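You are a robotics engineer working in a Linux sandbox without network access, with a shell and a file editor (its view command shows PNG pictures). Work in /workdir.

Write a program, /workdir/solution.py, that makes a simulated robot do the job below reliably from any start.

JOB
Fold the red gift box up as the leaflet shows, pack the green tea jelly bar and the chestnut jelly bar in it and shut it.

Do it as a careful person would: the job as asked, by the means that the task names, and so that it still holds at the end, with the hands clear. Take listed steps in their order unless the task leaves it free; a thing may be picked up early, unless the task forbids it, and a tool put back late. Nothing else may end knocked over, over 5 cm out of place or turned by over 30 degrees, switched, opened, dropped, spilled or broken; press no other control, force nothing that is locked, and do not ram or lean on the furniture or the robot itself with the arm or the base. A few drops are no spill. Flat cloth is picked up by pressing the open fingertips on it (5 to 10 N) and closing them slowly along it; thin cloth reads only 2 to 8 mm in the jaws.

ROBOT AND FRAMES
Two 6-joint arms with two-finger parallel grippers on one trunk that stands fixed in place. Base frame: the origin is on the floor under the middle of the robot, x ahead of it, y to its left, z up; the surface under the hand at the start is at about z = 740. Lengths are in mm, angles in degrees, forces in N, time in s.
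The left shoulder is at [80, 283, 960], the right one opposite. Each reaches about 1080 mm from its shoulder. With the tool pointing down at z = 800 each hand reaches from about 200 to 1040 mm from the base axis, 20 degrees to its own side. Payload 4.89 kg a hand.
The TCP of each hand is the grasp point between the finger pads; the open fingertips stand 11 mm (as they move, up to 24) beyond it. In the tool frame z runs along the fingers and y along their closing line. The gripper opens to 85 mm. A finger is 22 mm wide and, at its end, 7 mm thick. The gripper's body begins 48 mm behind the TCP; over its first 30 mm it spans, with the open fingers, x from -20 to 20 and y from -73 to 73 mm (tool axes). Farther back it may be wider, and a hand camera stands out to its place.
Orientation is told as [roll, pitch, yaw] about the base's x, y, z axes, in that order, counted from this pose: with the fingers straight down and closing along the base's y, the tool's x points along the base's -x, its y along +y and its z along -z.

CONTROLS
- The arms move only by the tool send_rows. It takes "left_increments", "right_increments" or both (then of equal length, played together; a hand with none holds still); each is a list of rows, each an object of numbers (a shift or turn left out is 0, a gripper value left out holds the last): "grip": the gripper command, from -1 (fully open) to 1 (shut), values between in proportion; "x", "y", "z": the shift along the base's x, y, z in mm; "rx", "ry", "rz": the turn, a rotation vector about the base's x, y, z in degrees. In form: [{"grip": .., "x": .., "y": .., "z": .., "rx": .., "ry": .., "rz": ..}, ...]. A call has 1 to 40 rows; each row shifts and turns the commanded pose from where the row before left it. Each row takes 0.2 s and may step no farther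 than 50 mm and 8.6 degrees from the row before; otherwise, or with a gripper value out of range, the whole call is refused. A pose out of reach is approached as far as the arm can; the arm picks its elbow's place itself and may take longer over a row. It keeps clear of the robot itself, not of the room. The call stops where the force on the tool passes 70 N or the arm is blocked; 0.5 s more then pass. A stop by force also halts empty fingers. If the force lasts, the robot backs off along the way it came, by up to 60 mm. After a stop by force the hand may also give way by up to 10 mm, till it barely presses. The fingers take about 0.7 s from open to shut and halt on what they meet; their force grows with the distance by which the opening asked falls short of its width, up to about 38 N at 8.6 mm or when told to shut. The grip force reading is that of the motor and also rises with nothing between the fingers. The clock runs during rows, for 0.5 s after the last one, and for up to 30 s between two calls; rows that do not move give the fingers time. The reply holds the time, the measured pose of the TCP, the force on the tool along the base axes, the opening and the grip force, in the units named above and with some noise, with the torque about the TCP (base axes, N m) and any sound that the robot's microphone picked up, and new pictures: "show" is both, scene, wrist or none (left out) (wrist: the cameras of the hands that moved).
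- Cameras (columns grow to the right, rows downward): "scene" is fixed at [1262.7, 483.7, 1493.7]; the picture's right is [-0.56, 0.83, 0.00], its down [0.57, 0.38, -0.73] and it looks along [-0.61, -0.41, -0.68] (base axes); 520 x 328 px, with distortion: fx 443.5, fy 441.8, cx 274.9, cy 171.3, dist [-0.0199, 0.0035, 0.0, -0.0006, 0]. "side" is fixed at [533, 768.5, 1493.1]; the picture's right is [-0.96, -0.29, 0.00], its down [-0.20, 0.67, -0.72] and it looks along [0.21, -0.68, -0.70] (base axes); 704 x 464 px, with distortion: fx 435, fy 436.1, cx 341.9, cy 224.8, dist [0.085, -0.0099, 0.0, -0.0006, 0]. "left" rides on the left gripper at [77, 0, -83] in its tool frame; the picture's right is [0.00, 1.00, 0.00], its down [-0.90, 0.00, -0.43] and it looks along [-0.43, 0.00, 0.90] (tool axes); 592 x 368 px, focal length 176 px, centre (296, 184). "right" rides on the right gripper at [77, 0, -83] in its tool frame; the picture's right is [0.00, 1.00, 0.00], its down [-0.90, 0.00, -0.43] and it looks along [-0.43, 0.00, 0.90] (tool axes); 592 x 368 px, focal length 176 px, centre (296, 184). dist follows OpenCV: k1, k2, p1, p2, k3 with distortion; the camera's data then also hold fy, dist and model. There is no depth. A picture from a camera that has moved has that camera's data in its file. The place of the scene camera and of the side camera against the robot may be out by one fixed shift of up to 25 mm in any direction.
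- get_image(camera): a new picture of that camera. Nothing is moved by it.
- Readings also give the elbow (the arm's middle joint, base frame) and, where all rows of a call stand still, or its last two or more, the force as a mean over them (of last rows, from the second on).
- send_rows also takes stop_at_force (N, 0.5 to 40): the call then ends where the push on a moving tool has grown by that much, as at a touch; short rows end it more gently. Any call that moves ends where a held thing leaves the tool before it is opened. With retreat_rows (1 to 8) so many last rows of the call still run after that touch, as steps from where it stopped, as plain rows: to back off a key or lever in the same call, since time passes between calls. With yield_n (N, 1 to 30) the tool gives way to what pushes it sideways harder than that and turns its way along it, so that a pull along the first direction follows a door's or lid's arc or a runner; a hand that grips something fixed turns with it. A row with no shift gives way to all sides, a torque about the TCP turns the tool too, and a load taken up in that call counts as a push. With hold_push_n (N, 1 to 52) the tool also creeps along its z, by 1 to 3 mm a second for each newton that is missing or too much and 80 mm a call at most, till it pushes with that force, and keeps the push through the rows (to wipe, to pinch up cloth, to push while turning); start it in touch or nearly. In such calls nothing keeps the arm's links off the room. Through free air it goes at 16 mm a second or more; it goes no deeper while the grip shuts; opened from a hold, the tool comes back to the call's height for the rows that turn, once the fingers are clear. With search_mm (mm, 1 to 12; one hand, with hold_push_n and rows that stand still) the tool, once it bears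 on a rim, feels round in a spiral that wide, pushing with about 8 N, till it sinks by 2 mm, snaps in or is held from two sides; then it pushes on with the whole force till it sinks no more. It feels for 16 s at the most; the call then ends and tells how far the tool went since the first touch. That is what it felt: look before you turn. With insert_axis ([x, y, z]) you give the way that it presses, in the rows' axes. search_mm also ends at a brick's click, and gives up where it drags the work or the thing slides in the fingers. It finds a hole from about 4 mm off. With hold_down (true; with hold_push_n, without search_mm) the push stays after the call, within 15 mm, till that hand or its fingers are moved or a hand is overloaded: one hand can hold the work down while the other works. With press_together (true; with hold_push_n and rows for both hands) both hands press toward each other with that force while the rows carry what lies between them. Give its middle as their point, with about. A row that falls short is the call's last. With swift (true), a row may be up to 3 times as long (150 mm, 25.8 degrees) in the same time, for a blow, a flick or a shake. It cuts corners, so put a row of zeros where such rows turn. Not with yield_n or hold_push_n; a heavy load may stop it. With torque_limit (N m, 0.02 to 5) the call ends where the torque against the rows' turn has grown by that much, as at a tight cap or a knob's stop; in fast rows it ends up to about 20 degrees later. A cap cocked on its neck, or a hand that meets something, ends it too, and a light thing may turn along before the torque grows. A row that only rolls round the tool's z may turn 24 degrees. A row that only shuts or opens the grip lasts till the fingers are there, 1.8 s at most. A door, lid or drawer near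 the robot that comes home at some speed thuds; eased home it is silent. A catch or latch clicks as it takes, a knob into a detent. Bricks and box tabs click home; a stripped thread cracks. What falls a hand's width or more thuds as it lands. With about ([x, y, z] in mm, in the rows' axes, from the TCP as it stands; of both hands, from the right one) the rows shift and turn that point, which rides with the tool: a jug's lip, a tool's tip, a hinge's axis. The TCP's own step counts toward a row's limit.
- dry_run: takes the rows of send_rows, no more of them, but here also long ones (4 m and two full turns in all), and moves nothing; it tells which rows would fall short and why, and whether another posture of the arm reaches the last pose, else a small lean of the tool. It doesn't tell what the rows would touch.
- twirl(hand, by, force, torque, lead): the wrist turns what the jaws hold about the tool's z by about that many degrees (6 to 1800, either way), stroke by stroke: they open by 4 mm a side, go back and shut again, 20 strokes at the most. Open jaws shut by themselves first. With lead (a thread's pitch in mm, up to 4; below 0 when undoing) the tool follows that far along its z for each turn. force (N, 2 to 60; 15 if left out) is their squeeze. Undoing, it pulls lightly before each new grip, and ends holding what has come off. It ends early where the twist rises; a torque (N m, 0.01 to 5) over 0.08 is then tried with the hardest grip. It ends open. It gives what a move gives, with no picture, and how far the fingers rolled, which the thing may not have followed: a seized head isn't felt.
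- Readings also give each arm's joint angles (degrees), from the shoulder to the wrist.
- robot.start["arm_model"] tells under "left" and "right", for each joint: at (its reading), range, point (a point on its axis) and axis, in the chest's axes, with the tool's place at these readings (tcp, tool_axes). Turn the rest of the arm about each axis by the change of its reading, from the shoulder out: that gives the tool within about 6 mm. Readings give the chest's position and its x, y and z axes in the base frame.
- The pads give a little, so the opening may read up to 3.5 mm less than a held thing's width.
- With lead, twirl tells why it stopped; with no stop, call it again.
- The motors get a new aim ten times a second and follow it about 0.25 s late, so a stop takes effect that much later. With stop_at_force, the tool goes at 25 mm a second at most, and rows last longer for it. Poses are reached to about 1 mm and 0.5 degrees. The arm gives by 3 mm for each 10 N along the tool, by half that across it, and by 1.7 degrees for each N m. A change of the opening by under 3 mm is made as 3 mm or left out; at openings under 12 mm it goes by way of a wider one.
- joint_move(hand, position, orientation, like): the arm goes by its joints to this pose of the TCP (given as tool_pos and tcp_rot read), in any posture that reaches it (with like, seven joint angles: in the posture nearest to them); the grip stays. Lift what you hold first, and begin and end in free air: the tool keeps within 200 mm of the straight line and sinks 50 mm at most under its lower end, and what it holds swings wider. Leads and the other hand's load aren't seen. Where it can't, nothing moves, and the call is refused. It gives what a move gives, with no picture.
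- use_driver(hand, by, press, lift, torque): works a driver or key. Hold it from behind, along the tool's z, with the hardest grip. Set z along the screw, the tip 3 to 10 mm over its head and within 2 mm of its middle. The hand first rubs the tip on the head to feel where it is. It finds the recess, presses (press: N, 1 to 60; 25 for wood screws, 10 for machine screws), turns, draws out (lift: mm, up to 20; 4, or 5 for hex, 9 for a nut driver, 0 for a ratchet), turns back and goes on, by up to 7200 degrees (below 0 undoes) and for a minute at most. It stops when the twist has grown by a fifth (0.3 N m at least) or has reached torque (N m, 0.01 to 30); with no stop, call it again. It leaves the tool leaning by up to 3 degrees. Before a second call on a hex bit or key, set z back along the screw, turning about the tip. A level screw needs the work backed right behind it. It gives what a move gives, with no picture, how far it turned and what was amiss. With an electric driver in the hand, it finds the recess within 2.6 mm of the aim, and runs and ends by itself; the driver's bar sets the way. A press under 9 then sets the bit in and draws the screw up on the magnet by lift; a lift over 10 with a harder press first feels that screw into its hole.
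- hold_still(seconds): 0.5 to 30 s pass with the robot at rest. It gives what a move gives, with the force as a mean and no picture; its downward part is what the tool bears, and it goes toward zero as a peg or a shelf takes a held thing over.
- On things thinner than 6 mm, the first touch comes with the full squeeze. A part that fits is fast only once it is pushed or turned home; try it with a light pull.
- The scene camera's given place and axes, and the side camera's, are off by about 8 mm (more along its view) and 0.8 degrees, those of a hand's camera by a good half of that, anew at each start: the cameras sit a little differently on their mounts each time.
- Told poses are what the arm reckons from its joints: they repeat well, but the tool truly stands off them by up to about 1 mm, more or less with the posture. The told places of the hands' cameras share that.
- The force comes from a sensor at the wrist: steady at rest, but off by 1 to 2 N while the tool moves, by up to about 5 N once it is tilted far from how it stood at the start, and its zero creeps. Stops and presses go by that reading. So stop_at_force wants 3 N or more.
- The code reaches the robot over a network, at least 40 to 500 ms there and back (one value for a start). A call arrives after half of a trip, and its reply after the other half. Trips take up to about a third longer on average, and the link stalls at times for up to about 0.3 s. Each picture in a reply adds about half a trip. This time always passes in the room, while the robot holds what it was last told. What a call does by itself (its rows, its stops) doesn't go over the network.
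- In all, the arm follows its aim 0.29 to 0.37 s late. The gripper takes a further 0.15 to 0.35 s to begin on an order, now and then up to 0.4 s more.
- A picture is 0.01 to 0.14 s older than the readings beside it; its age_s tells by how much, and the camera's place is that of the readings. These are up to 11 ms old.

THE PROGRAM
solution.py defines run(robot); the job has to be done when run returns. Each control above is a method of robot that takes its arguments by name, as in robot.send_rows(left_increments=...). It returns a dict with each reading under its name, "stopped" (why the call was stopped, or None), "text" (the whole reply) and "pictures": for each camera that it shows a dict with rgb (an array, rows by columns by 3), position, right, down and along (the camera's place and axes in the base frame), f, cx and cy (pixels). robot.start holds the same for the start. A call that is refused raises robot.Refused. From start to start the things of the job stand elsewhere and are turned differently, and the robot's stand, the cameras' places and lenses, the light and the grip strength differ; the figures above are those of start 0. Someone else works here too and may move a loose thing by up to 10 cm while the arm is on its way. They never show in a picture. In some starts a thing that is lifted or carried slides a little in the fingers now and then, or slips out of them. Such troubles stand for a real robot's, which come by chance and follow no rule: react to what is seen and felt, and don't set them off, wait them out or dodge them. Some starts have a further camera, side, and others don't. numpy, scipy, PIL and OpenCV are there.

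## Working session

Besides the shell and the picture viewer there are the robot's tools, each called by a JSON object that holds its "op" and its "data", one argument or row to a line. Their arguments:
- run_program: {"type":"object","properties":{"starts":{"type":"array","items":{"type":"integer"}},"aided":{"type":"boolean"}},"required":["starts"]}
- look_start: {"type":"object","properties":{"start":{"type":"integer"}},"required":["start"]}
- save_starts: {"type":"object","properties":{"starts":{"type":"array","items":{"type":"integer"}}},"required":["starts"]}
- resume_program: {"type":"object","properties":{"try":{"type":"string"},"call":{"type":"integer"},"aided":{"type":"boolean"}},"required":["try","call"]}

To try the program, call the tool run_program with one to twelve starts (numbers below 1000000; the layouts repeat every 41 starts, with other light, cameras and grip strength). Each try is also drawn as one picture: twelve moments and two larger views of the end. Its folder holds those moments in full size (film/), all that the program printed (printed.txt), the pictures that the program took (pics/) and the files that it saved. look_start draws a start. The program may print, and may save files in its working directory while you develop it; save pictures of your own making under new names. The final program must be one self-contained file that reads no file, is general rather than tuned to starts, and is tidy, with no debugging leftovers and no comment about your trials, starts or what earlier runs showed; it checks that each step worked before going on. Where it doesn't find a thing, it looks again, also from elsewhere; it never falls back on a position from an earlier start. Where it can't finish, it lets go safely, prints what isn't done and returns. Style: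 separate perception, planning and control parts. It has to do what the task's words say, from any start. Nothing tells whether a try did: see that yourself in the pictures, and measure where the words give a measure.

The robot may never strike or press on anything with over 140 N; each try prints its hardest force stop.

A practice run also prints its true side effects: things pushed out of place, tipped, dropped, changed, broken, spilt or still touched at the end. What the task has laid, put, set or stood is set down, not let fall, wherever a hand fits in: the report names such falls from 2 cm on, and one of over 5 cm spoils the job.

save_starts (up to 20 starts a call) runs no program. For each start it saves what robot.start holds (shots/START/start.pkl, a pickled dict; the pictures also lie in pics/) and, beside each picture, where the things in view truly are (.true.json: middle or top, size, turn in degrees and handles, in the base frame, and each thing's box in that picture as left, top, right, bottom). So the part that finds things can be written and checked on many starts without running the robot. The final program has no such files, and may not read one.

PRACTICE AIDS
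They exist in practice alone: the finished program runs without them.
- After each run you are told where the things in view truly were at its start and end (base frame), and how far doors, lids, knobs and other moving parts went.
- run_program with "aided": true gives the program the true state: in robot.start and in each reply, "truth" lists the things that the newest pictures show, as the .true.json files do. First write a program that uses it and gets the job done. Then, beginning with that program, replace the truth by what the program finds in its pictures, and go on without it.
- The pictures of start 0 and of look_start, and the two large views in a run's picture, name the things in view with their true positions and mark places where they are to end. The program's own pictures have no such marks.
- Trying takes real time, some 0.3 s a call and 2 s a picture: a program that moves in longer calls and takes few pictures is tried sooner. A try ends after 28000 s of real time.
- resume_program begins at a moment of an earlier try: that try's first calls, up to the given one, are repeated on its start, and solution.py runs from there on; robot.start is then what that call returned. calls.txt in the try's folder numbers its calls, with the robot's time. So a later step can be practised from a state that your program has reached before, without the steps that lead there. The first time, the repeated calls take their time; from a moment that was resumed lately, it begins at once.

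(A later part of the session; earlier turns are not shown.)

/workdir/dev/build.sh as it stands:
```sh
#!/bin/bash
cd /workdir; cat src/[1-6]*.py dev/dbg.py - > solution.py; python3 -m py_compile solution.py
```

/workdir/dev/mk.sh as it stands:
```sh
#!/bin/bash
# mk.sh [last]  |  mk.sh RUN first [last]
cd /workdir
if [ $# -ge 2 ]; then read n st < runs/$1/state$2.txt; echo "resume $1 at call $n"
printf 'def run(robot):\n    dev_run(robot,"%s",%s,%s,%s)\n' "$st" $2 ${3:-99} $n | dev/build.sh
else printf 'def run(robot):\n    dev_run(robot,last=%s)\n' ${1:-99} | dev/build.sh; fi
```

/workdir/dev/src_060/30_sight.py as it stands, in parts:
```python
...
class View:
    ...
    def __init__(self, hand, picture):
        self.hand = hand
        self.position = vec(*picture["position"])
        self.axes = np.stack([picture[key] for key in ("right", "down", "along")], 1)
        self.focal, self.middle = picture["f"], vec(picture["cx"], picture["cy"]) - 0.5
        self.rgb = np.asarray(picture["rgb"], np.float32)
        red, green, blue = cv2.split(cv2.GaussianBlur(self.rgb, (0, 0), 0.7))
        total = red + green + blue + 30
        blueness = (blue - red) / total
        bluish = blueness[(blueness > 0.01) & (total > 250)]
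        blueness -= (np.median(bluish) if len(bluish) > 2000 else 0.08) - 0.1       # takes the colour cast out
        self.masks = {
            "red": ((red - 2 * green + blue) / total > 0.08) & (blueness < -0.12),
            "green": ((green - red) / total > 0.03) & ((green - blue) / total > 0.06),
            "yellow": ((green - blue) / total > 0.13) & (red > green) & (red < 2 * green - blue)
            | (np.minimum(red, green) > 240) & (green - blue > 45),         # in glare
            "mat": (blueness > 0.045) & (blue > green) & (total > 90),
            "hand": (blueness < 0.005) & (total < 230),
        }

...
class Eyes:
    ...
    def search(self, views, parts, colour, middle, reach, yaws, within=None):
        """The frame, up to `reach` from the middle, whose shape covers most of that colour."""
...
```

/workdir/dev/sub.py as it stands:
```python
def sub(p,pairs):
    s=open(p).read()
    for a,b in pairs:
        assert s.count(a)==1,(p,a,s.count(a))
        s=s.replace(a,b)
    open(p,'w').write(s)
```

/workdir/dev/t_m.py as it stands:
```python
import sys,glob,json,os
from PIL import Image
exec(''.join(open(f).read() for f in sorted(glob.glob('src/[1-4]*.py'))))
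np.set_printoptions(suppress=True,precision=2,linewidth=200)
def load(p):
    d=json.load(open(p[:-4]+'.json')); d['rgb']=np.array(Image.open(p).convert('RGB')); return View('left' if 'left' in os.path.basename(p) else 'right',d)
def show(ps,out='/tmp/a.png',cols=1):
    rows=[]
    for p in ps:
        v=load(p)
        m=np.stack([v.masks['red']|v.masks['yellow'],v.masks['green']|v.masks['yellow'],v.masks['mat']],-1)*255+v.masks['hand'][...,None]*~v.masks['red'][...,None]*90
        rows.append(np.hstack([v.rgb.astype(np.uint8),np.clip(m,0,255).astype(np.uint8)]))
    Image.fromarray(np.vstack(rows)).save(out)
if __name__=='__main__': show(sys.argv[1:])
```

```bash
cd /workdir; cat dev/t_looks.py dev/t_close.py; python3 - <<'E'
import sys; sys.path.insert(0,'dev')
from sub import sub
sub('src/30_sight.py',[('''            "red": ((red - 2 * green + blue) / total > 0.08) & (blueness < -0.12),
''','''            "red": ((red - 2 * green + blue) / total > 0.08) & (blueness < -0.12)
            | (red > 235) & (red - green > 10) & (green - blue > 12) & (green < 1.3 * blue),        # in glare
'''),('''((green - blue) / total > 0.13) & (red > green) & (red < 2 * green - blue)
            | (np.minimum(red, green) > 240) & (green - blue > 45),         # in glare
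''','''((green - blue) / total > 0.085) & ((green - red) / total < 0.015) & (red < 2 * green - blue)
            | (np.minimum(red, green) > 240) & (green - blue > 45),                                 # in glare
''')])
E
python3 dev/t_cover.py | grep -v dark | head -42; python3 dev/t_m.py runs/060_start1004/pics/{114_left,003_left}.png shots/2050/pics/000_left.png shots/2006/pics/000_right.png
```

```text
import sys,pickle,glob,time
SRC=sys.argv[1]
exec(''.join(open(f'/workdir/{SRC}/{n}').read() for n in ('10_base.py','20_shapes.py','30_sight.py')))
np.set_printoptions(suppress=True,precision=1,linewidth=200)
SH={'left front ear':'LF','right front ear':'RF','left back ear':'LB','right back ear':'RB','left side':'LS','right side':'RS','front wall':'FW','wall top':'WT','inner wall':'IW','back wall':'BW','lid':'LID','flap':'FL','left wing':'LW','right wing':'RW'}
def draw(eyes,v,parts,frame,colour='red',k=2):
    im=cv2.resize(v.rgb.astype('u1'),None,fx=k,fy=k,interpolation=cv2.INTER_CUBIC)
    o=eyes._outlines(v,parts,frame)
    for q in o: cv2.polylines(im,[cv2.convexHull(np.round(((q+.5)*k-.5)*16).astype('i4'))],True,(255,255,255),1,cv2.LINE_AA,4)
    for p in outline_marks(v,o,colour,3)[3]: cv2.circle(im,tuple(np.round((p+.5)*k-.5).astype(int).tolist()),1,(0,255,0),-1)
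    return im
for f in sys.argv[2:]:
    d=pickle.load(open(f,'rb')); e=Eyes(d['height']); e.mounts=d['mounts']; V=[View(k,p) for k,p in d['pics'].items()]
    folds=dict(d['folds']); T=d['truth']; t=time.time()
    r=e.box(V,Frame(*d['frame']),folds,d['unsure']); b=T.get('red gift box')
    print(f.split('runs/')[1][:-4],len(V),'none %.2f'%e.agreement if r is None else f"a={e.agreement:.2f} err{r.origin[:2]-b['centre'][:2]} {wrap(r.yaw-b['yaw']):.1f}",' '.join(f"{SH[k]}={folds.get(k,0):.0f}"+(f"/{T[k]['now']:.0f}" if k in T else '') for k in d['unsure']),'%.1fs'%(time.time()-t))
    if len(sys.argv)==3 and r: cv2.imwrite('/workdir/dev/m1.png',np.vstack([draw(e,v,box_parts(folds),r,k=3)[100:750,300:1476] for v in V])[...,::-1])
import sys; args=sys.argv[1:]; __name__='x'
exec(open('dev/t_bar.py').read())
import os
for run in args:
    ks=[k for k in (11,1) if os.path.exists(f'runs/{run}/state{k}.txt')]
    if not ks: continue
    e,d=state(run,ks[0]); line=run; n=0
    for p in pics(run):
        z=p['position'][2]-e.height
        if abs(p['along'][2]+0.9)<0.02 and (abs(z-137)<4 or abs(z-181)<4 or abs(z-241)<4):
            hand='left' if 'left' in p['name'] else 'right'; v=View(hand,p)
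            a=vec(*p['along']); mid=vec(*p['position'])+a*vec(1,1,0)/np.linalg.norm(a[:2])*77
            cols=['green' if hand=='left' else 'yellow']
            if z>230 and hand=='right': cols.append('green')
            for c in cols:
                r=e.bar([v],c,mid,130,None,True); e.agreement=0
                if r: f=e.refine([v],bar_parts,c,r,{},play=1.)
                line+=f" {os.path.basename(p['name'])[:3]}{c[0]}{z:.0f}:{e.agreement:.2f}"+('*' if e.agreement<0.62 else '')
            n+=1
            if n>11: break
    print(line)
red 196 median 1.0
   2041 left 0.85 [244. 131. 120.] [150. 161. 187.] 0.0
   2015 left 0.93 [253. 108.  92.] [121. 126. 157.] 0.01
   2033 left 0.94 [255. 140. 121.] [155. 171. 199.] 0.0
   2044 left 0.94 [246. 112.  89.] [124. 132. 154.] 0.0
   2000 left 0.94 [255. 166. 143.] [203. 205. 226.] 0.01
   30 right 0.95 [243. 119. 103.] [149. 164. 192.] 0.0
   2010 left 0.96 [255. 153. 133.] [171. 186. 206.] 0.0
   2004 right 0.96 [251. 135. 113.] [142. 163. 193.] 0.0
   2002 right 0.96 [227. 104.  81.] [114.  124.  142.5] 0.0
   2011 right 0.96 [233. 121. 100.] [131. 150. 176.] 0.0
   2020 left 0.97 [255. 133. 115.] [141. 159. 188.] 0.0
   11 left 0.97 [223. 127. 106.] [137. 153. 168.] 0.0
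   2044 right 0.97 [235. 106.  85.] [119. 126. 148.] 0.0
   28 right 0.97 [237. 112.  89.] [126. 137. 157.] 0.0
mat 196 median 1.0
   25 left 0.12 [224. 135. 115.] [138.  85.  48.] 0.23
   16 right 0.45 [236. 115.  97.] [150. 131. 147.] 0.26
   2034 right 0.52 [228. 105.  93.] [126. 117. 100.] 0.02
   2034 left 0.53 [220. 105.  94.] [132. 133. 135.] 0.0
   25 right 0.6 [242. 120. 101.] [155. 154. 164.] 0.0
   17 right 0.63 [249. 117.  96.] [150. 114. 129.] 0.32
   2036 left 0.64 [234. 104.  86.] [121. 114.  92.] 0.09
   2028 right 0.65 [240. 104.  93.] [125. 120. 151.] 0.27
green 30 median 0.6
   2015 left 0.44 [253. 108.  92.] [121. 126. 157.] 0.01
   2012 left 0.45 [253. 128. 102.] [162. 162. 177.] 0.0
   2010 left 0.51 [255. 153. 133.] [171. 186. 206.] 0.0
   2053 left 0.54 [250. 122. 105.] [139. 152. 178.] 0.0
   2056 left 0.54 [255. 137. 112.] [163. 165. 187.] 0.0
   23 left 0.56 [247. 116.  96.] [128. 138. 165.] 0.0
   2011 left 0.56 [255. 137. 111.] [166. 173. 192.] 0.0
   2036 right 0.57 [243. 113.  92.] [143. 143. 154.] 0.01
yellow 38 median 0.67
   2006 right 0.45 [224. 121. 106.] [134. 144. 168.] 0.0
   2006 left 0.46 [255. 155. 134.] [163. 175. 199.] 0.0
   2025 left 0.49 [244. 130. 114.] [150. 144. 171.] 0.05
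   2015 left 0.54 [253. 108.  92.] [121. 126. 157.] 0.01
   2007 left 0.55 [220. 109.  88.] [122. 126. 145.] 0.0
   2017 left 0.58 [212. 120. 103.] [134. 147. 168.] 0.0
   16 right 0.59 [236. 115.  97.] [150. 131. 147.] 0.26
   39 right 0.59 [255. 157. 129.] [170. 183. 203.] 0.0
```

View /tmp/a.png

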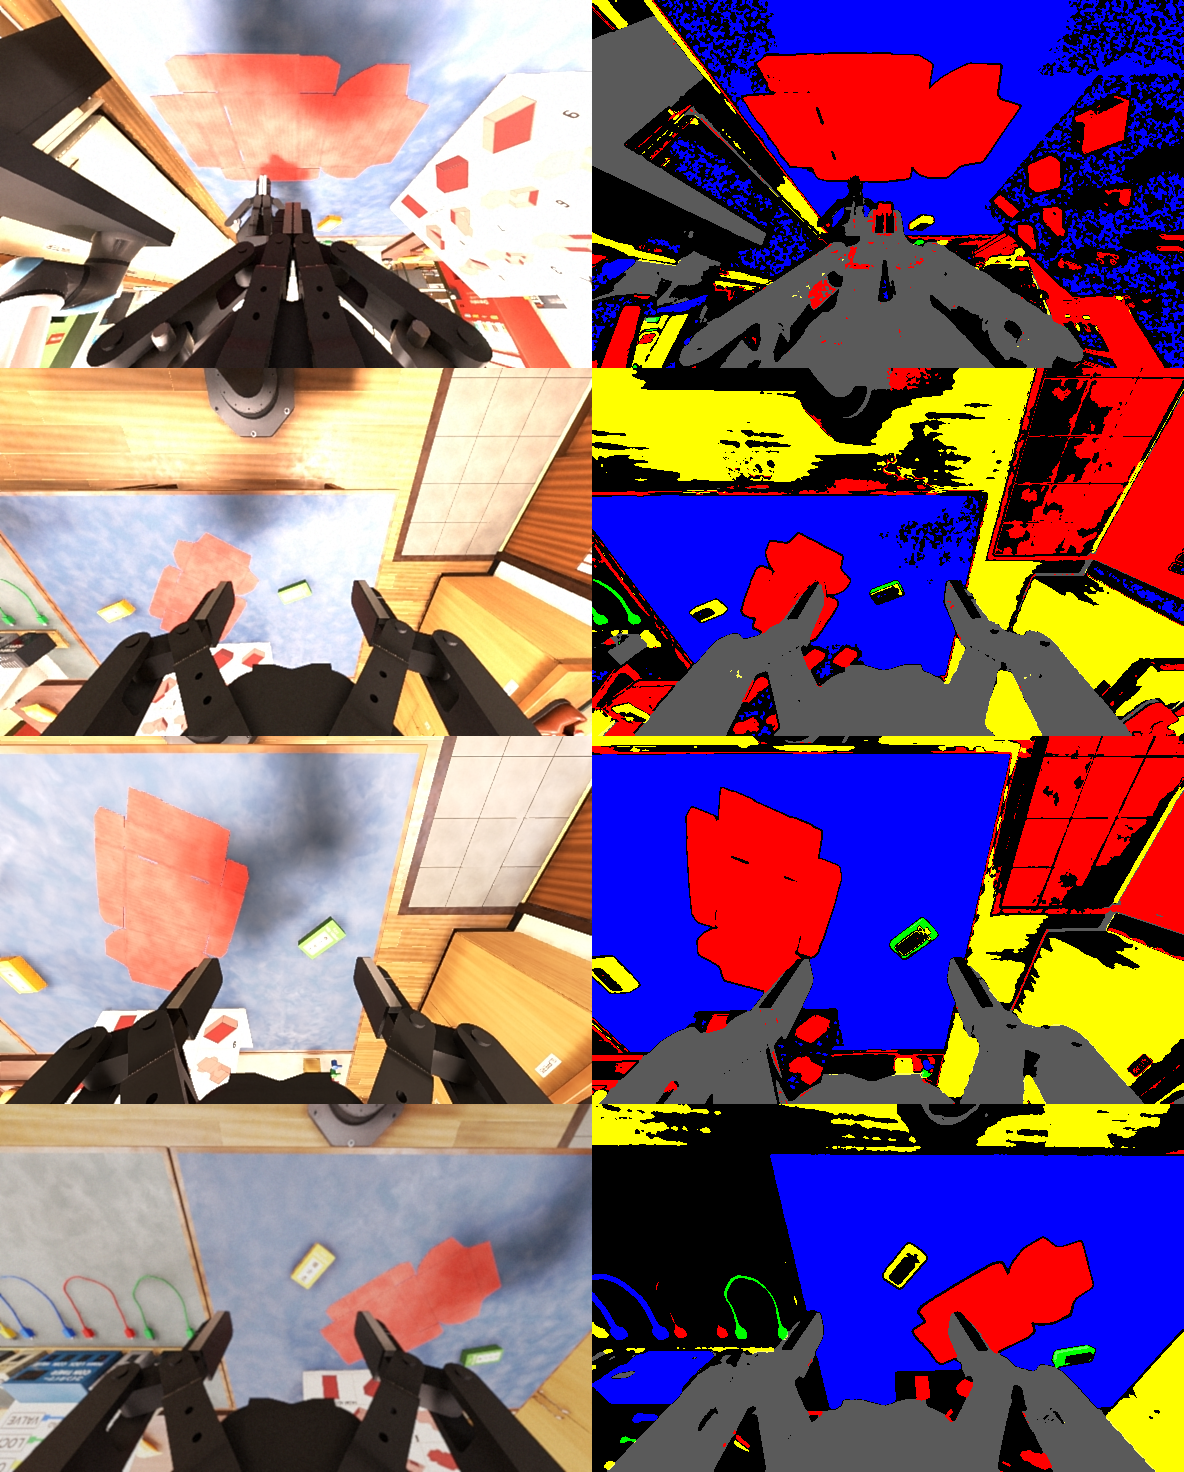

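```bash
cd /workdir; python3 - <<'E'
import sys; sys.path.insert(0,'dev')
from sub import sub
sub('src/30_sight.py',[('''(red > 235) & (red - green > 10) & (green - blue > 12) & (green < 1.3 * blue),        # in glare''','''(red > 235) & (red - green > 14) & (red - blue > 42) & (green < 1.3 * blue),          # in glare''')])
E
nproc; (python3 dev/t_looks.py dev/src_060 runs/059_start3[034]/look*.pkl > /tmp/old.txt &  python3 dev/t_looks.py src runs/059_start3[034]/look*.pkl > /tmp/new.txt & python3 dev/t_close.py 059_start{15,28,29,30,33,34,36,37,38,39} > /tmp/close.txt; wait); python3 - <<'E'
import re
o=open('/tmp/old.txt').read().split('\n'); n=open('/tmp/new.txt').read().split('\n')
print(len(o),len(n))
for a,b in zip(o,n):
    x=re.search(r'a=([\d.]+)',a); y=re.search(r'a=([\d.]+)',b)
    if bool(x)!=bool(y) or (x and abs(float(x[1])-float(y[1]))>0.03): print(a,'\n   ',b)
E
cat /tmp/close.txt
```

```text
2
117 117
059_start15 024y183:0.98 027y139:1.00 294g182:0.91 296g138:0.81 311g243:2.50 318y182:0.84 320y139:1.00 335y243:1.09 335g243:1.33
059_start28 024g182:0.81 027g138:0.80 281g182:0.84 283g138:0.80 295g242:0.00* 301g182:0.82 303g138:0.79 318g241:2.92 324y183:1.00 326y139:1.00 341y243:1.33 341g243:1.50
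059_start29 025g182:0.99 027g138:1.00 270g182:0.84 272g138:0.81 287g243:2.43 294y183:1.00 296y139:1.00 311y243:1.05 311g243:1.39
059_start30 024g182:0.84 027g138:0.81 041y183:1.00 043y139:1.00 316g182:0.83 318g138:0.80 333g242:2.43 339y182:1.00 341y139:1.00 356y243:1.04 356g243:1.62
059_start33 024y184:0.95 027y138:1.00 274g183:0.84 276g138:0.93 291g242:1.77 297y183:1.00 299y139:1.00 302y183:1.00 305y139:1.00 320y242:1.24 320g242:1.47
059_start34 273g183:0.93 275g138:0.94 290g242:2.35 297y182:1.00 299y138:1.00 314y242:1.04 314g242:1.89
059_start36 266g181:0.91 268g138:0.93 283g242:1.88 290y182:0.84 292y139:1.00 304y242:0.71 304g242:1.47 320y242:0.00* 320g242:1.37 326y181:0.84 328y140:0.85 343y244:1.36 343g244:1.41
059_start37 258g182:0.80 260g138:0.84 272g242:0.00* 279g182:0.80 281g138:0.81 296g242:2.42 302y183:1.00 304y139:1.00 316y243:0.45* 316g243:1.68 322y183:0.82 324y139:1.00 339y243:1.18 339g243:1.43
059_start38 024y183:1.00 027y139:1.00 288g182:0.80 290g138:0.78 305g242:1.66 311y183:0.84 313y139:1.00 325y243:0.00* 325g243:1.92 331y182:0.83 333y139:1.00 345y243:0.00* 345g243:1.97 351y183:0.96
059_start39 025y182:1.00 027y139:1.00 286g182:0.96 288g139:0.87 303g243:2.48 309y183:0.85 311y139:1.00 326y243:1.17 326g243:1.41
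```

```bash
cd /workdir; dev/mk.sh
```

```text
(no output)
```

{"op": "run_program", "data": {
  "starts": [1004,1005,2050,2006],
  "aided": true
}}

```text
start 1004: the program ran to its end; ended at 650 s after 332 calls; force stops 0; side effects: none; picture: runs/064_start1004/film.png
truly, at the start (base frame, mm): red gift box middle [832.0, -123.0, 741.0], turned 58.0 degrees; green tea jelly bar middle [759.0, 221.0, 751.0], turned -156.0 degrees; red gift box inside top [831.0, -122.0, 742.0], turned 58.0 degrees; chestnut jelly bar middle [835.0, -398.0, 751.0], turned -157.0 degrees; red gift box right lid wing middle [737.0, 65.0, 741.0], turned to 0.0 degrees (shut 90.0, open 0.0); red gift box lid flap middle [612.0, 17.0, 741.0], turned to -0.0 degrees (shut 90.0, open 0.0); red gift box left back ear middle [694.0, -173.0, 741.0], turned to 0.0 degrees (shut 90.0, open 0.0); red gift box lid middle [682.0, -28.0, 741.0], turned to 0.0 degrees (shut 90.0, open 0.0); red gift box left side middle [770.0, -222.0, 741.0], turned to -0.0 degrees (shut 90.0, open 0.0); red gift box left lid wing middle [622.0, -116.0, 741.0], turned to 0.0 degrees (shut 90.0, open 0.0); red gift box right back ear middle [819.0, 24.0, 741.0], turned to 0.0 degrees (shut 90.0, open 0.0); red gift box left front ear middle [847.0, -270.0, 741.0], turned to -0.0 degrees (shut 90.0, open 0.0); red gift box back wall middle [756.0, -74.0, 741.0], turned to -0.0 degrees (shut 90.0, open 0.0); red gift box right side middle [895.0, -24.0, 741.0], turned to -0.0 degrees (shut 90.0, open 0.0); red gift box front wall middle [909.0, -171.0, 741.0], turned to -0.0 degrees (shut 90.0, open 0.0)
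truly, at the end (base frame, mm): red gift box middle [565.0, -1.0, 741.0], turned -93.0 degrees; green tea jelly bar middle [572.0, 35.0, 753.0], turned -93.0 degrees; red gift box inside top [566.0, -1.0, 742.0], turned -93.0 degrees; chestnut jelly bar middle [565.0, -37.0, 753.0], turned 87.0 degrees; red gift box right back ear middle [624.0, -68.0, 767.0], turned to 89.6 degrees (shut 90.0, open 0.0); red gift box left back ear middle [631.0, 59.0, 767.0], turned to 89.6 degrees (shut 90.0, open 0.0); red gift box left lid wing middle [573.0, 87.0, 773.0], turned to 88.0 degrees (shut 90.0, open 0.0); red gift box right lid wing middle [563.0, -89.0, 773.0], turned to 88.0 degrees (shut 90.0, open 0.0); red gift box left side middle [570.0, 90.0, 767.0], turned to 89.3 degrees (shut 90.0, open 0.0); red gift box right side middle [560.0, -92.0, 767.0], turned to 89.3 degrees (shut 90.0, open 0.0); red gift box lid middle [571.0, -1.0, 792.0], turned to 92.8 degrees (shut 90.0, open 0.0); red gift box back wall middle [631.0, -5.0, 767.0], turned to 87.7 degrees (shut 90.0, open 0.0)
truly, parts that move: red gift box right lid wing turns from 90 (shut) to 0 (open) degrees: 0 at the start, 0 to 90.2 on the way, 88 at the end; red gift box lid flap turns from 90 (shut) to 0 (open) degrees: -0 at the start, -0 to 107.1 on the way, 87.1 at the end; red gift box left back ear turns from 90 (shut) to 0 (open) degrees: 0 at the start, -33.8 to 161.9 on the way, 89.6 at the end; red gift box lid turns from 90 (shut) to 0 (open) degrees: 0 at the start, -1.4 to 92.8 on the way, 92.8 at the end; red gift box left side turns from 90 (shut) to 0 (open) degrees: -0 at the start, -0 to 89.5 on the way, 89.3 at the end; red gift box left lid wing turns from 90 (shut) to 0 (open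) degrees: 0 at the start, 0 to 88 on the way, 88 at the end; red gift box right back ear turns from 90 (shut) to 0 (open) degrees: 0 at the start, -31.4 to 90.1 on the way, 89.6 at the end; red gift box left front ear turns from 90 (shut) to 0 (open) degrees: -0 at the start, -32.3 to 140.9 on the way, 89.6 at the end

start 1005: the program ran to its end; ended at 627 s after 343 calls; force stops 0; side effects: none; picture: runs/064_start1005/film.png
truly, at the start (base frame, mm): red gift box middle [788.0, -35.0, 741.0], turned 38.0 degrees; green tea jelly bar middle [688.0, 282.0, 751.0], turned 104.0 degrees; red gift box inside top [787.0, -34.0, 742.0], turned 38.0 degrees; chestnut jelly bar middle [649.0, -288.0, 751.0], turned 174.0 degrees; red gift box lid flap middle [629.0, 171.0, 741.0], turned to -0.0 degrees (shut 90.0, open 0.0); red gift box left lid wing middle [592.0, 42.0, 741.0], turned to 0.0 degrees (shut 90.0, open 0.0); red gift box lid middle [679.0, 105.0, 741.0], turned to 0.0 degrees (shut 90.0, open 0.0); red gift box left front ear middle [752.0, -179.0, 741.0], turned to -0.0 degrees (shut 90.0, open 0.0); red gift box left side middle [695.0, -107.0, 741.0], turned to -0.0 degrees (shut 90.0, open 0.0); red gift box left back ear middle [641.0, -36.0, 741.0], turned to 0.0 degrees (shut 90.0, open 0.0); red gift box right lid wing middle [762.0, 173.0, 741.0], turned to 0.0 degrees (shut 90.0, open 0.0); red gift box back wall middle [733.0, 36.0, 741.0], turned to -0.0 degrees (shut 90.0, open 0.0); red gift box right back ear middle [825.0, 107.0, 741.0], turned to 0.0 degrees (shut 90.0, open 0.0); red gift box front wall middle [843.0, -107.0, 741.0], turned to -0.0 degrees (shut 90.0, open 0.0); red gift box wall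 top middle [861.0, -130.0, 741.0], turned to -0.0 degrees (shut 90.0, open 0.0); red gift box inner wall middle [878.0, -152.0, 741.0], turned to -0.0 degrees (shut 90.0, open 0.0)
truly, at the end (base frame, mm): red gift box middle [562.0, -2.0, 741.0], turned -92.0 degrees; green tea jelly bar middle [566.0, 33.0, 753.0], turned 88.0 degrees; red gift box inside top [563.0, -2.0, 742.0], turned -92.0 degrees; chestnut jelly bar middle [560.0, -36.0, 753.0], turned 89.0 degrees; red gift box right back ear middle [622.0, -67.0, 767.0], turned to 89.6 degrees (shut 90.0, open 0.0); red gift box left back ear middle [626.0, 60.0, 767.0], turned to 89.6 degrees (shut 90.0, open 0.0); red gift box left lid wing middle [567.0, 87.0, 772.0], turned to 88.0 degrees (shut 90.0, open 0.0); red gift box right lid wing middle [561.0, -90.0, 772.0], turned to 88.0 degrees (shut 90.0, open 0.0); red gift box left side middle [565.0, 90.0, 767.0], turned to 89.3 degrees (shut 90.0, open 0.0); red gift box right side middle [559.0, -93.0, 767.0], turned to 89.3 degrees (shut 90.0, open 0.0); red gift box lid middle [567.0, -2.0, 792.0], turned to 93.1 degrees (shut 90.0, open 0.0); red gift box back wall middle [627.0, -4.0, 767.0], turned to 87.8 degrees (shut 90.0, open 0.0)
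truly, parts that move: red gift box lid flap turns from 90 (shut) to 0 (open) degrees: -0 at the start, -0 to 107.7 on the way, 86.8 at the end; red gift box left lid wing turns from 90 (shut) to 0 (open) degrees: 0 at the start, 0 to 88 on the way, 88 at the end; red gift box lid turns from 90 (shut) to 0 (open) degrees: 0 at the start, -1.5 to 93.1 on the way, 93.1 at the end; red gift box left front ear turns from 90 (shut) to 0 (open) degrees: -0 at the start, -32.5 to 140.7 on the way, 89.6 at the end; red gift box left side turns from 90 (shut) to 0 (open) degrees: -0 at the start, -0.1 to 90.4 on the way, 89.3 at the end; red gift box left back ear turns from 90 (shut) to 0 (open) degrees: 0 at the start, -34.5 to 90.1 on the way, 89.6 at the end; red gift box right lid wing turns from 90 (shut) to 0 (open) degrees: 0 at the start, 0 to 90.1 on the way, 88 at the end; red gift box back wall turns from 90 (shut) to 0 (open) degrees: -0 at the start, -0.2 to 90.5 on the way, 87.8 at the end
Backing off: the arm met something: stopped in row 7 (left hand): the held thing left the tool; the commanded pose is now the measured one

start 2050: the program ran to its end; ended at 706 s after 287 calls; force stops 0; side effects: none; picture: runs/064_start2050/film.png
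truly, at the start (base frame, mm): red gift box middle [637.0, 124.0, 741.0], turned -113.0 degrees; green tea jelly bar middle [737.0, 449.0, 751.0], turned -138.0 degrees; red gift box inside top [638.0, 124.0, 742.0], turned -113.0 degrees; chestnut jelly bar middle [839.0, -317.0, 751.0], turned -84.0 degrees; red gift box right side middle [591.0, 16.0, 741.0], turned to -0.0 degrees (shut 90.0, open 0.0); red gift box left front ear middle [598.0, 267.0, 741.0], turned to -0.0 degrees (shut 90.0, open 0.0); red gift box right back ear middle [674.0, -19.0, 741.0], turned to 0.0 degrees (shut 90.0, open 0.0); red gift box right front ear middle [507.0, 52.0, 741.0], turned to -0.0 degrees (shut 90.0, open 0.0); red gift box left side middle [682.0, 232.0, 741.0], turned to -0.0 degrees (shut 90.0, open 0.0); red gift box right lid wing middle [762.0, -45.0, 741.0], turned to 0.0 degrees (shut 90.0, open 0.0); red gift box inner wall middle [501.0, 181.0, 741.0], turned to -0.0 degrees (shut 90.0, open 0.0); red gift box wall top middle [527.0, 170.0, 741.0], turned to -0.0 degrees (shut 90.0, open 0.0); red gift box front wall middle [553.0, 159.0, 741.0], turned to -0.0 degrees (shut 90.0, open 0.0); red gift box left back ear middle [765.0, 197.0, 741.0], turned to 0.0 degrees (shut 90.0, open 0.0); red gift box back wall middle [720.0, 89.0, 741.0], turned to -0.0 degrees (shut 90.0, open 0.0); red gift box lid middle [801.0, 55.0, 741.0], turned to 0.0 degrees (shut 90.0, open 0.0)
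truly, at the end (base frame, mm): red gift box middle [563.0, -1.0, 741.0], turned -91.0 degrees; green tea jelly bar middle [566.0, 34.0, 753.0], turned -91.0 degrees; red gift box inside top [564.0, -1.0, 742.0], turned -91.0 degrees; chestnut jelly bar middle [562.0, -37.0, 753.0], turned -91.0 degrees; red gift box right lid wing middle [564.0, -89.0, 773.0], turned to 88.0 degrees (shut 90.0, open 0.0); red gift box left lid wing middle [567.0, 87.0, 773.0], turned to 88.0 degrees (shut 90.0, open 0.0); red gift box right back ear middle [625.0, -66.0, 767.0], turned to 89.6 degrees (shut 90.0, open 0.0); red gift box left back ear middle [627.0, 61.0, 767.0], turned to 89.6 degrees (shut 90.0, open 0.0); red gift box right side middle [562.0, -92.0, 767.0], turned to 89.3 degrees (shut 90.0, open 0.0); red gift box left side middle [565.0, 90.0, 767.0], turned to 89.3 degrees (shut 90.0, open 0.0); red gift box lid middle [569.0, -1.0, 792.0], turned to 92.9 degrees (shut 90.0, open 0.0); red gift box back wall middle [629.0, -2.0, 767.0], turned to 87.7 degrees (shut 90.0, open 0.0); red gift box left front ear middle [502.0, 62.0, 767.0], turned to 89.6 degrees (shut 90.0, open 0.0); red gift box right front ear middle [500.0, -62.0, 767.0], turned to 89.6 degrees (shut 90.0, open 0.0); red gift box wall top middle [501.0, 0.0, 793.0], turned to 85.6 degrees (shut 90.0, open 0.0)
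truly, parts that move: red gift box right side turns from 90 (shut) to 0 (open) degrees: -0 at the start, -0 to 89.3 on the way, 89.3 at the end; red gift box left front ear turns from 90 (shut) to 0 (open) degrees: -0 at the start, -32.8 to 140.8 on the way, 89.6 at the end; red gift box right back ear turns from 90 (shut) to 0 (open) degrees: 0 at the start, -34.3 to 91.4 on the way, 89.6 at the end; red gift box right front ear turns from 90 (shut) to 0 (open) degrees: -0 at the start, -32.4 to 168.4 on the way, 89.6 at the end; red gift box left side turns from 90 (shut) to 0 (open) degrees: -0 at the start, -0 to 89.5 on the way, 89.3 at the end; red gift box right lid wing turns from 90 (shut) to 0 (open) degrees: 0 at the start, 0 to 90 on the way, 88 at the end; red gift box inner wall turns from 90 (shut) to 0 (open) degrees: -0 at the start, -0 to 124.8 on the way, 93.6 at the end; red gift box wall top turns from 90 (shut) to 0 (open) degrees: -0 at the start, -0 to 87.4 on the way, 85.6 at the end

start 2006: the program ran to its end; ended at 657 s after 353 calls; force stops 0; side effects: none; picture: runs/064_start2006/film.png
truly, at the start (base frame, mm): red gift box middle [791.0, -21.0, 741.0], turned 37.0 degrees; green tea jelly bar middle [911.0, 293.0, 751.0], turned 13.0 degrees; red gift box inside top [790.0, -20.0, 742.0], turned 37.0 degrees; chestnut jelly bar middle [622.0, -242.0, 751.0], turned -127.0 degrees; red gift box lid flap middle [635.0, 188.0, 741.0], turned to -0.0 degrees (shut 90.0, open 0.0); red gift box lid middle [685.0, 122.0, 741.0], turned to 0.0 degrees (shut 90.0, open 0.0); red gift box right lid wing middle [769.0, 188.0, 741.0], turned to 0.0 degrees (shut 90.0, open 0.0); red gift box left lid wing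 middle [597.0, 60.0, 741.0], turned to 0.0 degrees (shut 90.0, open 0.0); red gift box left front ear middle [752.0, -164.0, 741.0], turned to -0.0 degrees (shut 90.0, open 0.0); red gift box back wall middle [737.0, 52.0, 741.0], turned to -0.0 degrees (shut 90.0, open 0.0); red gift box left side middle [697.0, -91.0, 741.0], turned to -0.0 degrees (shut 90.0, open 0.0); red gift box right back ear middle [831.0, 121.0, 741.0], turned to 0.0 degrees (shut 90.0, open 0.0); red gift box left back ear middle [643.0, -19.0, 741.0], turned to 0.0 degrees (shut 90.0, open 0.0)
truly, at the end (base frame, mm): red gift box middle [564.0, -1.0, 741.0], turned -91.0 degrees; green tea jelly bar middle [566.0, 33.0, 753.0], turned 89.0 degrees; red gift box inside top [565.0, -1.0, 742.0], turned -91.0 degrees; chestnut jelly bar middle [566.0, -37.0, 753.0], turned -91.0 degrees; red gift box right lid wing middle [565.0, -89.0, 772.0], turned to 88.0 degrees (shut 90.0, open 0.0); red gift box left lid wing middle [568.0, 87.0, 772.0], turned to 88.0 degrees (shut 90.0, open 0.0); red gift box right back ear middle [625.0, -66.0, 767.0], turned to 89.6 degrees (shut 90.0, open 0.0); red gift box left back ear middle [628.0, 61.0, 767.0], turned to 89.6 degrees (shut 90.0, open 0.0); red gift box right side middle [562.0, -93.0, 767.0], turned to 89.3 degrees (shut 90.0, open 0.0); red gift box left side middle [566.0, 90.0, 767.0], turned to 89.3 degrees (shut 90.0, open 0.0); red gift box lid middle [570.0, -1.0, 792.0], turned to 93.0 degrees (shut 90.0, open 0.0); red gift box back wall middle [630.0, -2.0, 767.0], turned to 87.7 degrees (shut 90.0, open 0.0); red gift box left front ear middle [503.0, 62.0, 767.0], turned to 89.6 degrees (shut 90.0, open 0.0); red gift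 box right front ear middle [501.0, -62.0, 767.0], turned to 89.6 degrees (shut 90.0, open 0.0); red gift box wall top middle [501.0, 0.0, 793.0], turned to 85.9 degrees (shut 90.0, open 0.0)
truly, parts that move: red gift box lid flap turns from 90 (shut) to 0 (open) degrees: -0 at the start, -0 to 108.1 on the way, 86.9 at the end; red gift box lid turns from 90 (shut) to 0 (open) degrees: 0 at the start, -1.2 to 93 on the way, 93 at the end; red gift box right lid wing turns from 90 (shut) to 0 (open) degrees: 0 at the start, 0 to 89.8 on the way, 88 at the end; red gift box left lid wing turns from 90 (shut) to 0 (open) degrees: 0 at the start, 0 to 88 on the way, 88 at the end; red gift box left front ear turns from 90 (shut) to 0 (open) degrees: -0 at the start, -31.5 to 140 on the way, 89.6 at the end; red gift box back wall turns from 90 (shut) to 0 (open) degrees: -0 at the start, -0.1 to 90.5 on the way, 87.7 at the end; red gift box left side turns from 90 (shut) to 0 (open) degrees: -0 at the start, -0 to 91.6 on the way, 89.3 at the end; red gift box right back ear turns from 90 (shut) to 0 (open) degrees: 0 at the start, -33.9 to 90.1 on the way, 89.6 at the end
Backing off: the edge did not come up
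```

```bash
cd /workdir; sed -n '/^== 6/,/^== 7/p' runs/064_start1005/log.txt | grep -v get_image | cut -c1-230; for r in runs/05[69]_start* runs/064_start*; do sed -n '/^== 6/,/^== 7/p' $r/log.txt | grep "left the tool" | sed "s|^|${r#runs/} |" | cut -c1-200; done
```

```text
== 6 fold the front wall over and lock its tabs after call 160 t=301.6
161 t=304.4 l[6] [702.4, 6.7, 837.3] F[0.0, -0.3, -0.7] g0.0/28.7 (r F[-0.9, -0.2, -0.3]) 
162 t=305.7 (l F[0.2, -0.1, -0.6]) r[3] [706.0, -122.1, 976.1] F[-0.5, 0.1, -0.2] g0.0/25.9 
  look163 [650.8  -0.5] -89.2 a=0.97 err[-0.2  0.5] -0.2 
164 t=307.3 l[3] [702.2, 6.9, 775.3] F[-0.2, -0.4, 0.1] g0.0/28.3 (r F[-0.1, -0.1, -0.8]) 
165 t=309.1 l[8] [702.3, 6.8, 768.7] F[-0.5, -0.4, 2.1] g0.0/27.5 (r F[-0.1, -0.1, -0.5]) stopped in row 6 (left hand): F
166 t=310.8 l[5] [702.6, 7.1, 767.6] F[-6.5, 1.6, 24.8] g0.0/25.0 (r F[0.1, 0.3, -0.6]) 
167 t=312.1 (l F[-6.0, 1.4, 24.3]) r[3] [706.0, -122.0, 975.7] F[-0.2, 0.2, -0.6] g0.0/25.4 
  look168 [651.2  -0.6] -89.1 a=0.98 err[0.2 0.4] -0.1 
169 t=315.5 (l F[-5.3, 1.0, 23.7]) r[12] [492.0, -72.6, 873.2] F[0.1, 0.6, 0.3] g0.0/26.2 
170 t=317.4 (l F[-5.3, 0.9, 24.0]) r[6] [463.0, -2.5, 770.9] F[0.1, 0.2, 0.8] g0.0/25.4 
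171 t=319.1 (l F[-4.9, 1.2, 24.2]) r[6] [462.7, -3.1, 763.9] F[-0.4, 0.5, 0.1] g0.0/25.7 stopped in row 6 (right hand): F
172 t=320.9 (l F[-1.3, 0.2, 22.0]) r[5] [469.7, -3.8, 763.7] F[-9.6, 0.6, 6.6] g0.0/25.0 
173 t=323.1 (l F[1.0, -0.2, 23.9]) r[8] [491.1, -3.8, 804.9] F[-4.0, 0.2, 1.8] g0.0/24.8 
174 t=324.6 (l F[0.8, 0.0, 24.1]) r[4] [461.7, -3.8, 770.0] F[-0.3, 0.1, 0.4] g0.0/25.2 
175 t=333.2 (l F[0.8, -0.8, 23.6]) r[39] [600.9, -41.2, 824.3] F[0.3, 0.6, 2.2] g45.9/0.1 
176 t=334.5 (l F[0.4, -0.3, 24.1]) r[3] [602.4, -41.0, 815.0] F[0.2, -0.9, 4.2] g45.9/1.4 
177 t=336.8 (l F[0.7, -0.3, 24.2]) r[6] [603.6, -41.1, 804.0] F[-0.1, 0.0, 2.6] g30.3/0.0 stopped in row 6 (right hand): the held thing left the tool; the commanded pose is now the measured one
178 t=337.7 (l F[0.6, -0.4, 24.0]) r[1] [603.0, -40.9, 800.2] F[0.6, 0.8, 6.0] g30.3/1.1 
179 t=341.6 l[16] [594.1, 102.3, 885.1] F[0.5, -0.2, -0.6] g0.0/27.4 (r F[-0.4, -0.1, 2.0]) 
180 t=344.8 (l F[0.3, -0.1, -0.4]) r[8] [590.7, -40.8, 785.2] F[0.5, 0.4, 1.1] g7.5/1.1 
181 t=346.5 l[5] [595.7, 58.3, 825.6] F[-0.1, -0.4, -0.6] g0.0/28.5 (r F[0.0, 0.3, 1.8]) 
182 t=347.8 (l F[-0.2, -0.5, -0.7]) r[3] [591.0, -41.2, 784.7] F[-0.1, 0.0, 1.7] g8.5/1.8 
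183 t=350.0 l[4] [595.5, 58.0, 819.9] F[0.5, -0.3, 2.0] g0.0/28.6 (r F[0.5, -0.3, 0.3]) stopped in row 4 (right hand): the held thing left the tool; the commanded pose is now the measured one
184 t=351.3 l[3] [595.7, 58.3, 818.4] F[-1.9, -0.1, 11.7] g0.0/27.7 (r F[0.7, 0.3, -0.7]) 
185 t=352.4 l[2] [596.0, 58.3, 817.6] F[-0.8, 0.5, 16.7] g0.0/27.7 (r F[0.8, 0.7, -0.7]) 
186 t=353.6 l[2] [596.0, 58.3, 817.5] F[-2.2, 1.0, 21.1] g0.0/28.5 (r F[1.2, 0.8, -0.1]) 
187 t=355.5 (l F[-2.0, 0.7, 21.0]) r[3] [591.3, -40.5, 784.6] F[-0.1, 2.9, 0.8] g7.1/6.2 
188 t=356.6 l[2] [596.1, 58.4, 817.5] F[-3.1, 0.6, 23.2] g0.0/28.6 (r F[-0.3, 3.2, 1.1]) 
189 t=357.7 l[2] [596.1, 58.4, 817.4] F[-4.1, 1.6, 28.4] g0.0/27.7 (r F[0.1, 3.0, 0.9]) 
190 t=358.8 l[2] [596.1, 58.4, 817.3] F[-5.2, 1.6, 32.6] g0.0/28.1 (r F[0.5, 2.9, 0.6]) 
191 t=360.9 l[4] [594.8, 57.6, 823.8] F[0.5, -0.4, -0.8] g0.0/28.2 (r F[-0.7, 0.1, 2.5]) 
192 t=362.7 (l F[0.7, -0.3, -0.9]) r[3] [591.6, -41.2, 783.6] F[-0.5, 0.4, 0.6] g14.3/1.5 
193 t=364.4 (l F[0.9, -0.5, -0.8]) r[3] [591.6, -41.2, 783.6] F[-0.3, 0.2, 0.3] g6.5/4.0 
194 t=365.9 l[4] [595.2, 57.6, 818.2] F[-1.1, 0.5, 11.4] g0.0/28.3 (r F[0.9, -0.2, 0.1]) 
195 t=366.9 l[2] [595.5, 57.7, 817.4] F[-1.4, -2.2, 14.6] g0.0/28.1 (r F[0.6, 0.5, 0.3]) 
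196 t=368.1 l[2] [595.6, 58.0, 816.7] F[-2.7, -1.8, 18.9] g0.0/28.0 (r F[0.9, 1.2, 0.3]) heard: click, click
197 t=369.5 l[4] [593.7, 123.2, 904.2] F[0.5, -0.2, -0.3] g0.0/28.5 (r F[-0.4, 0.4, 0.7]) 
198 t=371.9 (l F[0.7, -0.3, -0.5]) r[8] [593.3, -41.4, 882.3] F[-0.1, 0.2, -0.4] g29.9/0.1 
199 t=375.1 l[13] [707.5, 122.3, 975.0] F[0.0, -1.3, -1.2] g0.0/28.3 r[13] [707.5, -121.7, 974.9] F[-0.2, 0.2, -0.2] g0.0/26.6 
  look201 [654.8  -1.2] -88.7 a=0.99 err[ 0.8 -0.2] 0.3 FW=89/90 WT=87/86 IW=92/93 LS=88/89 RS=91/89
  look201 [655.   -1.3] -88.8 a=0.99 err[ 1.  -0.3] 0.2 FW=89/90 WT=35/86 IW=71/93 LS=89/89 RS=91/89
  look201 [654.5  -1.3] -88.8 a=0.83 err[ 0.5 -0.3] 0.2 FW=107/90 WT=-1/86 IW=-1/93 LS=86/89 RS=89/89
== 7 crease the left wing after call 201 t=375.1
056_start17 157 t=332.5 (l F[1.2, -1.1, 24.3]) r[6] [531.3, -45.4, 802.0] F[1.0, -0.3, 3.3] g30.7/0.6 stopped in row 6 (right hand): the held thing left the tool; the commanded pose is now the measure
056_start18 167 t=316.5 (l F[2.2, 1.6, 24.5]) r[6] [546.8, -39.9, 802.5] F[0.6, -0.1, 3.2] g28.8/0.4 stopped in row 6 (right hand): the held thing left the tool; the commanded pose is now the measured
056_start21 171 t=334.0 (l F[0.1, 1.6, 23.7]) r[6] [597.0, -38.2, 803.8] F[-0.3, 0.0, 2.8] g30.4/0.5 stopped in row 6 (right hand): the held thing left the tool; the commanded pose is now the measured
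056_start21 174 t=342.7 (l F[-1.1, -0.7, 0.5]) r[8] [585.5, -38.8, 785.6] F[-0.2, -0.3, 1.8] g7.3/2.4 stopped in row 8 (right hand): the held thing left the tool; the commanded pose is now the measure
056_start22 128 t=285.6 (l F[-0.5, -1.5, 23.9]) r[6] [516.9, -39.2, 804.4] F[0.5, 0.1, 2.1] g31.7/1.7 stopped in row 6 (right hand): the held thing left the tool; the commanded pose is now the measure
056_start26 144 t=309.7 (l F[3.2, -0.3, 24.4]) r[6] [547.0, -39.2, 802.4] F[0.2, 0.5, 2.4] g29.5/0.8 stopped in row 6 (right hand): the held thing left the tool; the commanded pose is now the measured
056_start28 140 t=285.7 (l F[0.9, -0.4, 24.7]) r[6] [604.2, -47.5, 804.0] F[0.9, 1.1, 3.0] g31.3/0.5 stopped in row 6 (right hand): the held thing left the tool; the commanded pose is now the measured
056_start28 143 t=294.4 (l F[1.2, 0.2, 0.2]) r[8] [592.6, -47.3, 784.7] F[0.2, 0.5, 0.2] g5.9/12.6 stopped in row 8 (right hand): the held thing left the tool; the commanded pose is now the measured o
056_start43 153 t=294.1 (l F[-0.4, -0.1, 23.8]) r[6] [489.9, -41.1, 802.8] F[-0.4, 0.5, 3.7] g30.9/0.7 stopped in row 6 (right hand): the held thing left the tool; the commanded pose is now the measur
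056_start44 157 t=333.9 (l F[-0.8, 1.1, 25.2]) r[6] [451.9, 18.2, 799.7] F[1.0, 0.2, 2.8] g30.4/0.6 stopped in row 6 (right hand): the held thing left the tool; the commanded pose is now the measured 
056_start44 224 t=453.2 l[4] [433.9, 112.9, 821.9] F[-0.7, 1.0, 0.3] g0.0/24.5 (r F[1.4, -0.6, 0.2]) stopped in row 1 (right hand): the held thing left the tool; the commanded pose is now the measured
056_start55 142 t=305.7 (l F[0.6, 1.0, 23.1]) r[6] [601.3, -40.2, 802.0] F[-0.1, -0.3, 1.3] g30.8/0.2 stopped in row 6 (right hand): the held thing left the tool; the commanded pose is now the measure
059_start28 142 t=280.1 (l F[1.5, 1.0, 24.0]) r[6] [604.0, -39.5, 804.4] F[0.5, 1.5, 3.5] g30.4/0.6 stopped in row 6 (right hand): the held thing left the tool; the commanded pose is now the measured 
059_start29 136 t=272.7 (l F[2.4, -0.3, 24.7]) r[6] [545.3, -40.3, 801.7] F[0.2, 1.0, 2.1] g30.8/0.1 stopped in row 6 (right hand): the held thing left the tool; the commanded pose is now the measured
059_start33 135 t=275.5 (l F[2.1, 1.6, 23.6]) r[6] [597.7, -39.9, 802.8] F[1.8, 1.0, 3.4] g29.5/1.1 stopped in row 6 (right hand): the held thing left the tool; the commanded pose is now the measured 
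059_start34 134 t=309.5 (l F[-1.1, 0.3, -0.9]) r[8] [639.3, -39.9, 785.8] F[0.4, -0.3, 0.5] g7.2/2.4 stopped in row 8 (right hand): the held thing left the tool; the commanded pose is now the measured
059_start36 126 t=286.1 (l F[0.2, 1.8, 24.1]) r[6] [552.4, -41.0, 799.8] F[0.5, 0.0, 2.5] g30.7/0.1 stopped in row 6 (right hand): the held thing left the tool; the commanded pose is now the measured 
059_start37 119 t=258.0 (l F[1.5, 0.9, 23.7]) r[6] [596.6, -40.2, 805.1] F[-1.5, 0.7, 1.7] g31.4/2.3 stopped in row 6 (right hand): the held thing left the tool; the commanded pose is now the measured
059_start37 123 t=266.9 l[5] [587.7, 58.2, 826.5] F[1.0, 0.7, 0.3] g0.0/22.8 (r F[-0.6, 0.6, 2.8]) stopped in row 5 (right hand): the held thing left the tool; the commanded pose is now the measured o
059_start38 160 t=311.7 l[2] [538.0, 49.5, 816.5] F[1.0, 1.3, 3.8] g0.0/16.9 (r F[-1.0, 0.3, 0.7]) stopped in row 2 (right hand): the held thing left the tool; the commanded pose is now the measured o
059_start39 144 t=304.7 (l F[-2.3, 1.3, 23.6]) r[6] [550.7, -40.1, 803.6] F[0.6, -0.2, 3.3] g30.4/0.3 stopped in row 6 (right hand): the held thing left the tool; the commanded pose is now the measure
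059_start39 147 t=313.6 (l F[-1.4, 0.5, -1.6]) r[8] [537.9, -39.8, 786.5] F[0.2, -0.7, 0.7] g8.0/3.7 stopped in row 8 (right hand): the held thing left the tool; the commanded pose is now the measured
064_start1004 172 t=350.1 (l F[1.3, 0.3, 24.5]) r[6] [593.3, -39.8, 807.1] F[0.9, 0.6, 2.3] g31.3/0.6 stopped in row 6 (right hand): the held thing left the tool; the commanded pose is now the measure
064_start1005 177 t=336.8 (l F[0.7, -0.3, 24.2]) r[6] [603.6, -41.1, 804.0] F[-0.1, 0.0, 2.6] g30.3/0.0 stopped in row 6 (right hand): the held thing left the tool; the commanded pose is now the measu
064_start1005 183 t=350.0 l[4] [595.5, 58.0, 819.9] F[0.5, -0.3, 2.0] g0.0/28.6 (r F[0.5, -0.3, 0.3]) stopped in row 4 (right hand): the held thing left the tool; the commanded pose is now the measure
064_start2006 195 t=373.6 (l F[-1.2, 0.9, 23.9]) r[6] [550.4, -40.4, 803.4] F[0.3, 0.1, 3.4] g30.4/0.7 stopped in row 6 (right hand): the held thing left the tool; the commanded pose is now the measur
064_start2006 203 t=389.1 l[2] [543.0, 59.1, 816.6] F[-1.0, 0.2, 4.0] g0.0/21.3 (r F[-0.2, -0.2, 0.8]) stopped in row 2 (right hand): the held thing left the tool; the commanded pose is now the measur
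064_start2050 129 t=336.5 (l F[0.4, 0.9, 24.0]) r[6] [553.6, -39.2, 801.3] F[1.5, 0.9, 0.7] g31.6/2.6 stopped in row 6 (right hand): the held thing left the tool; the commanded pose is now the measure
```

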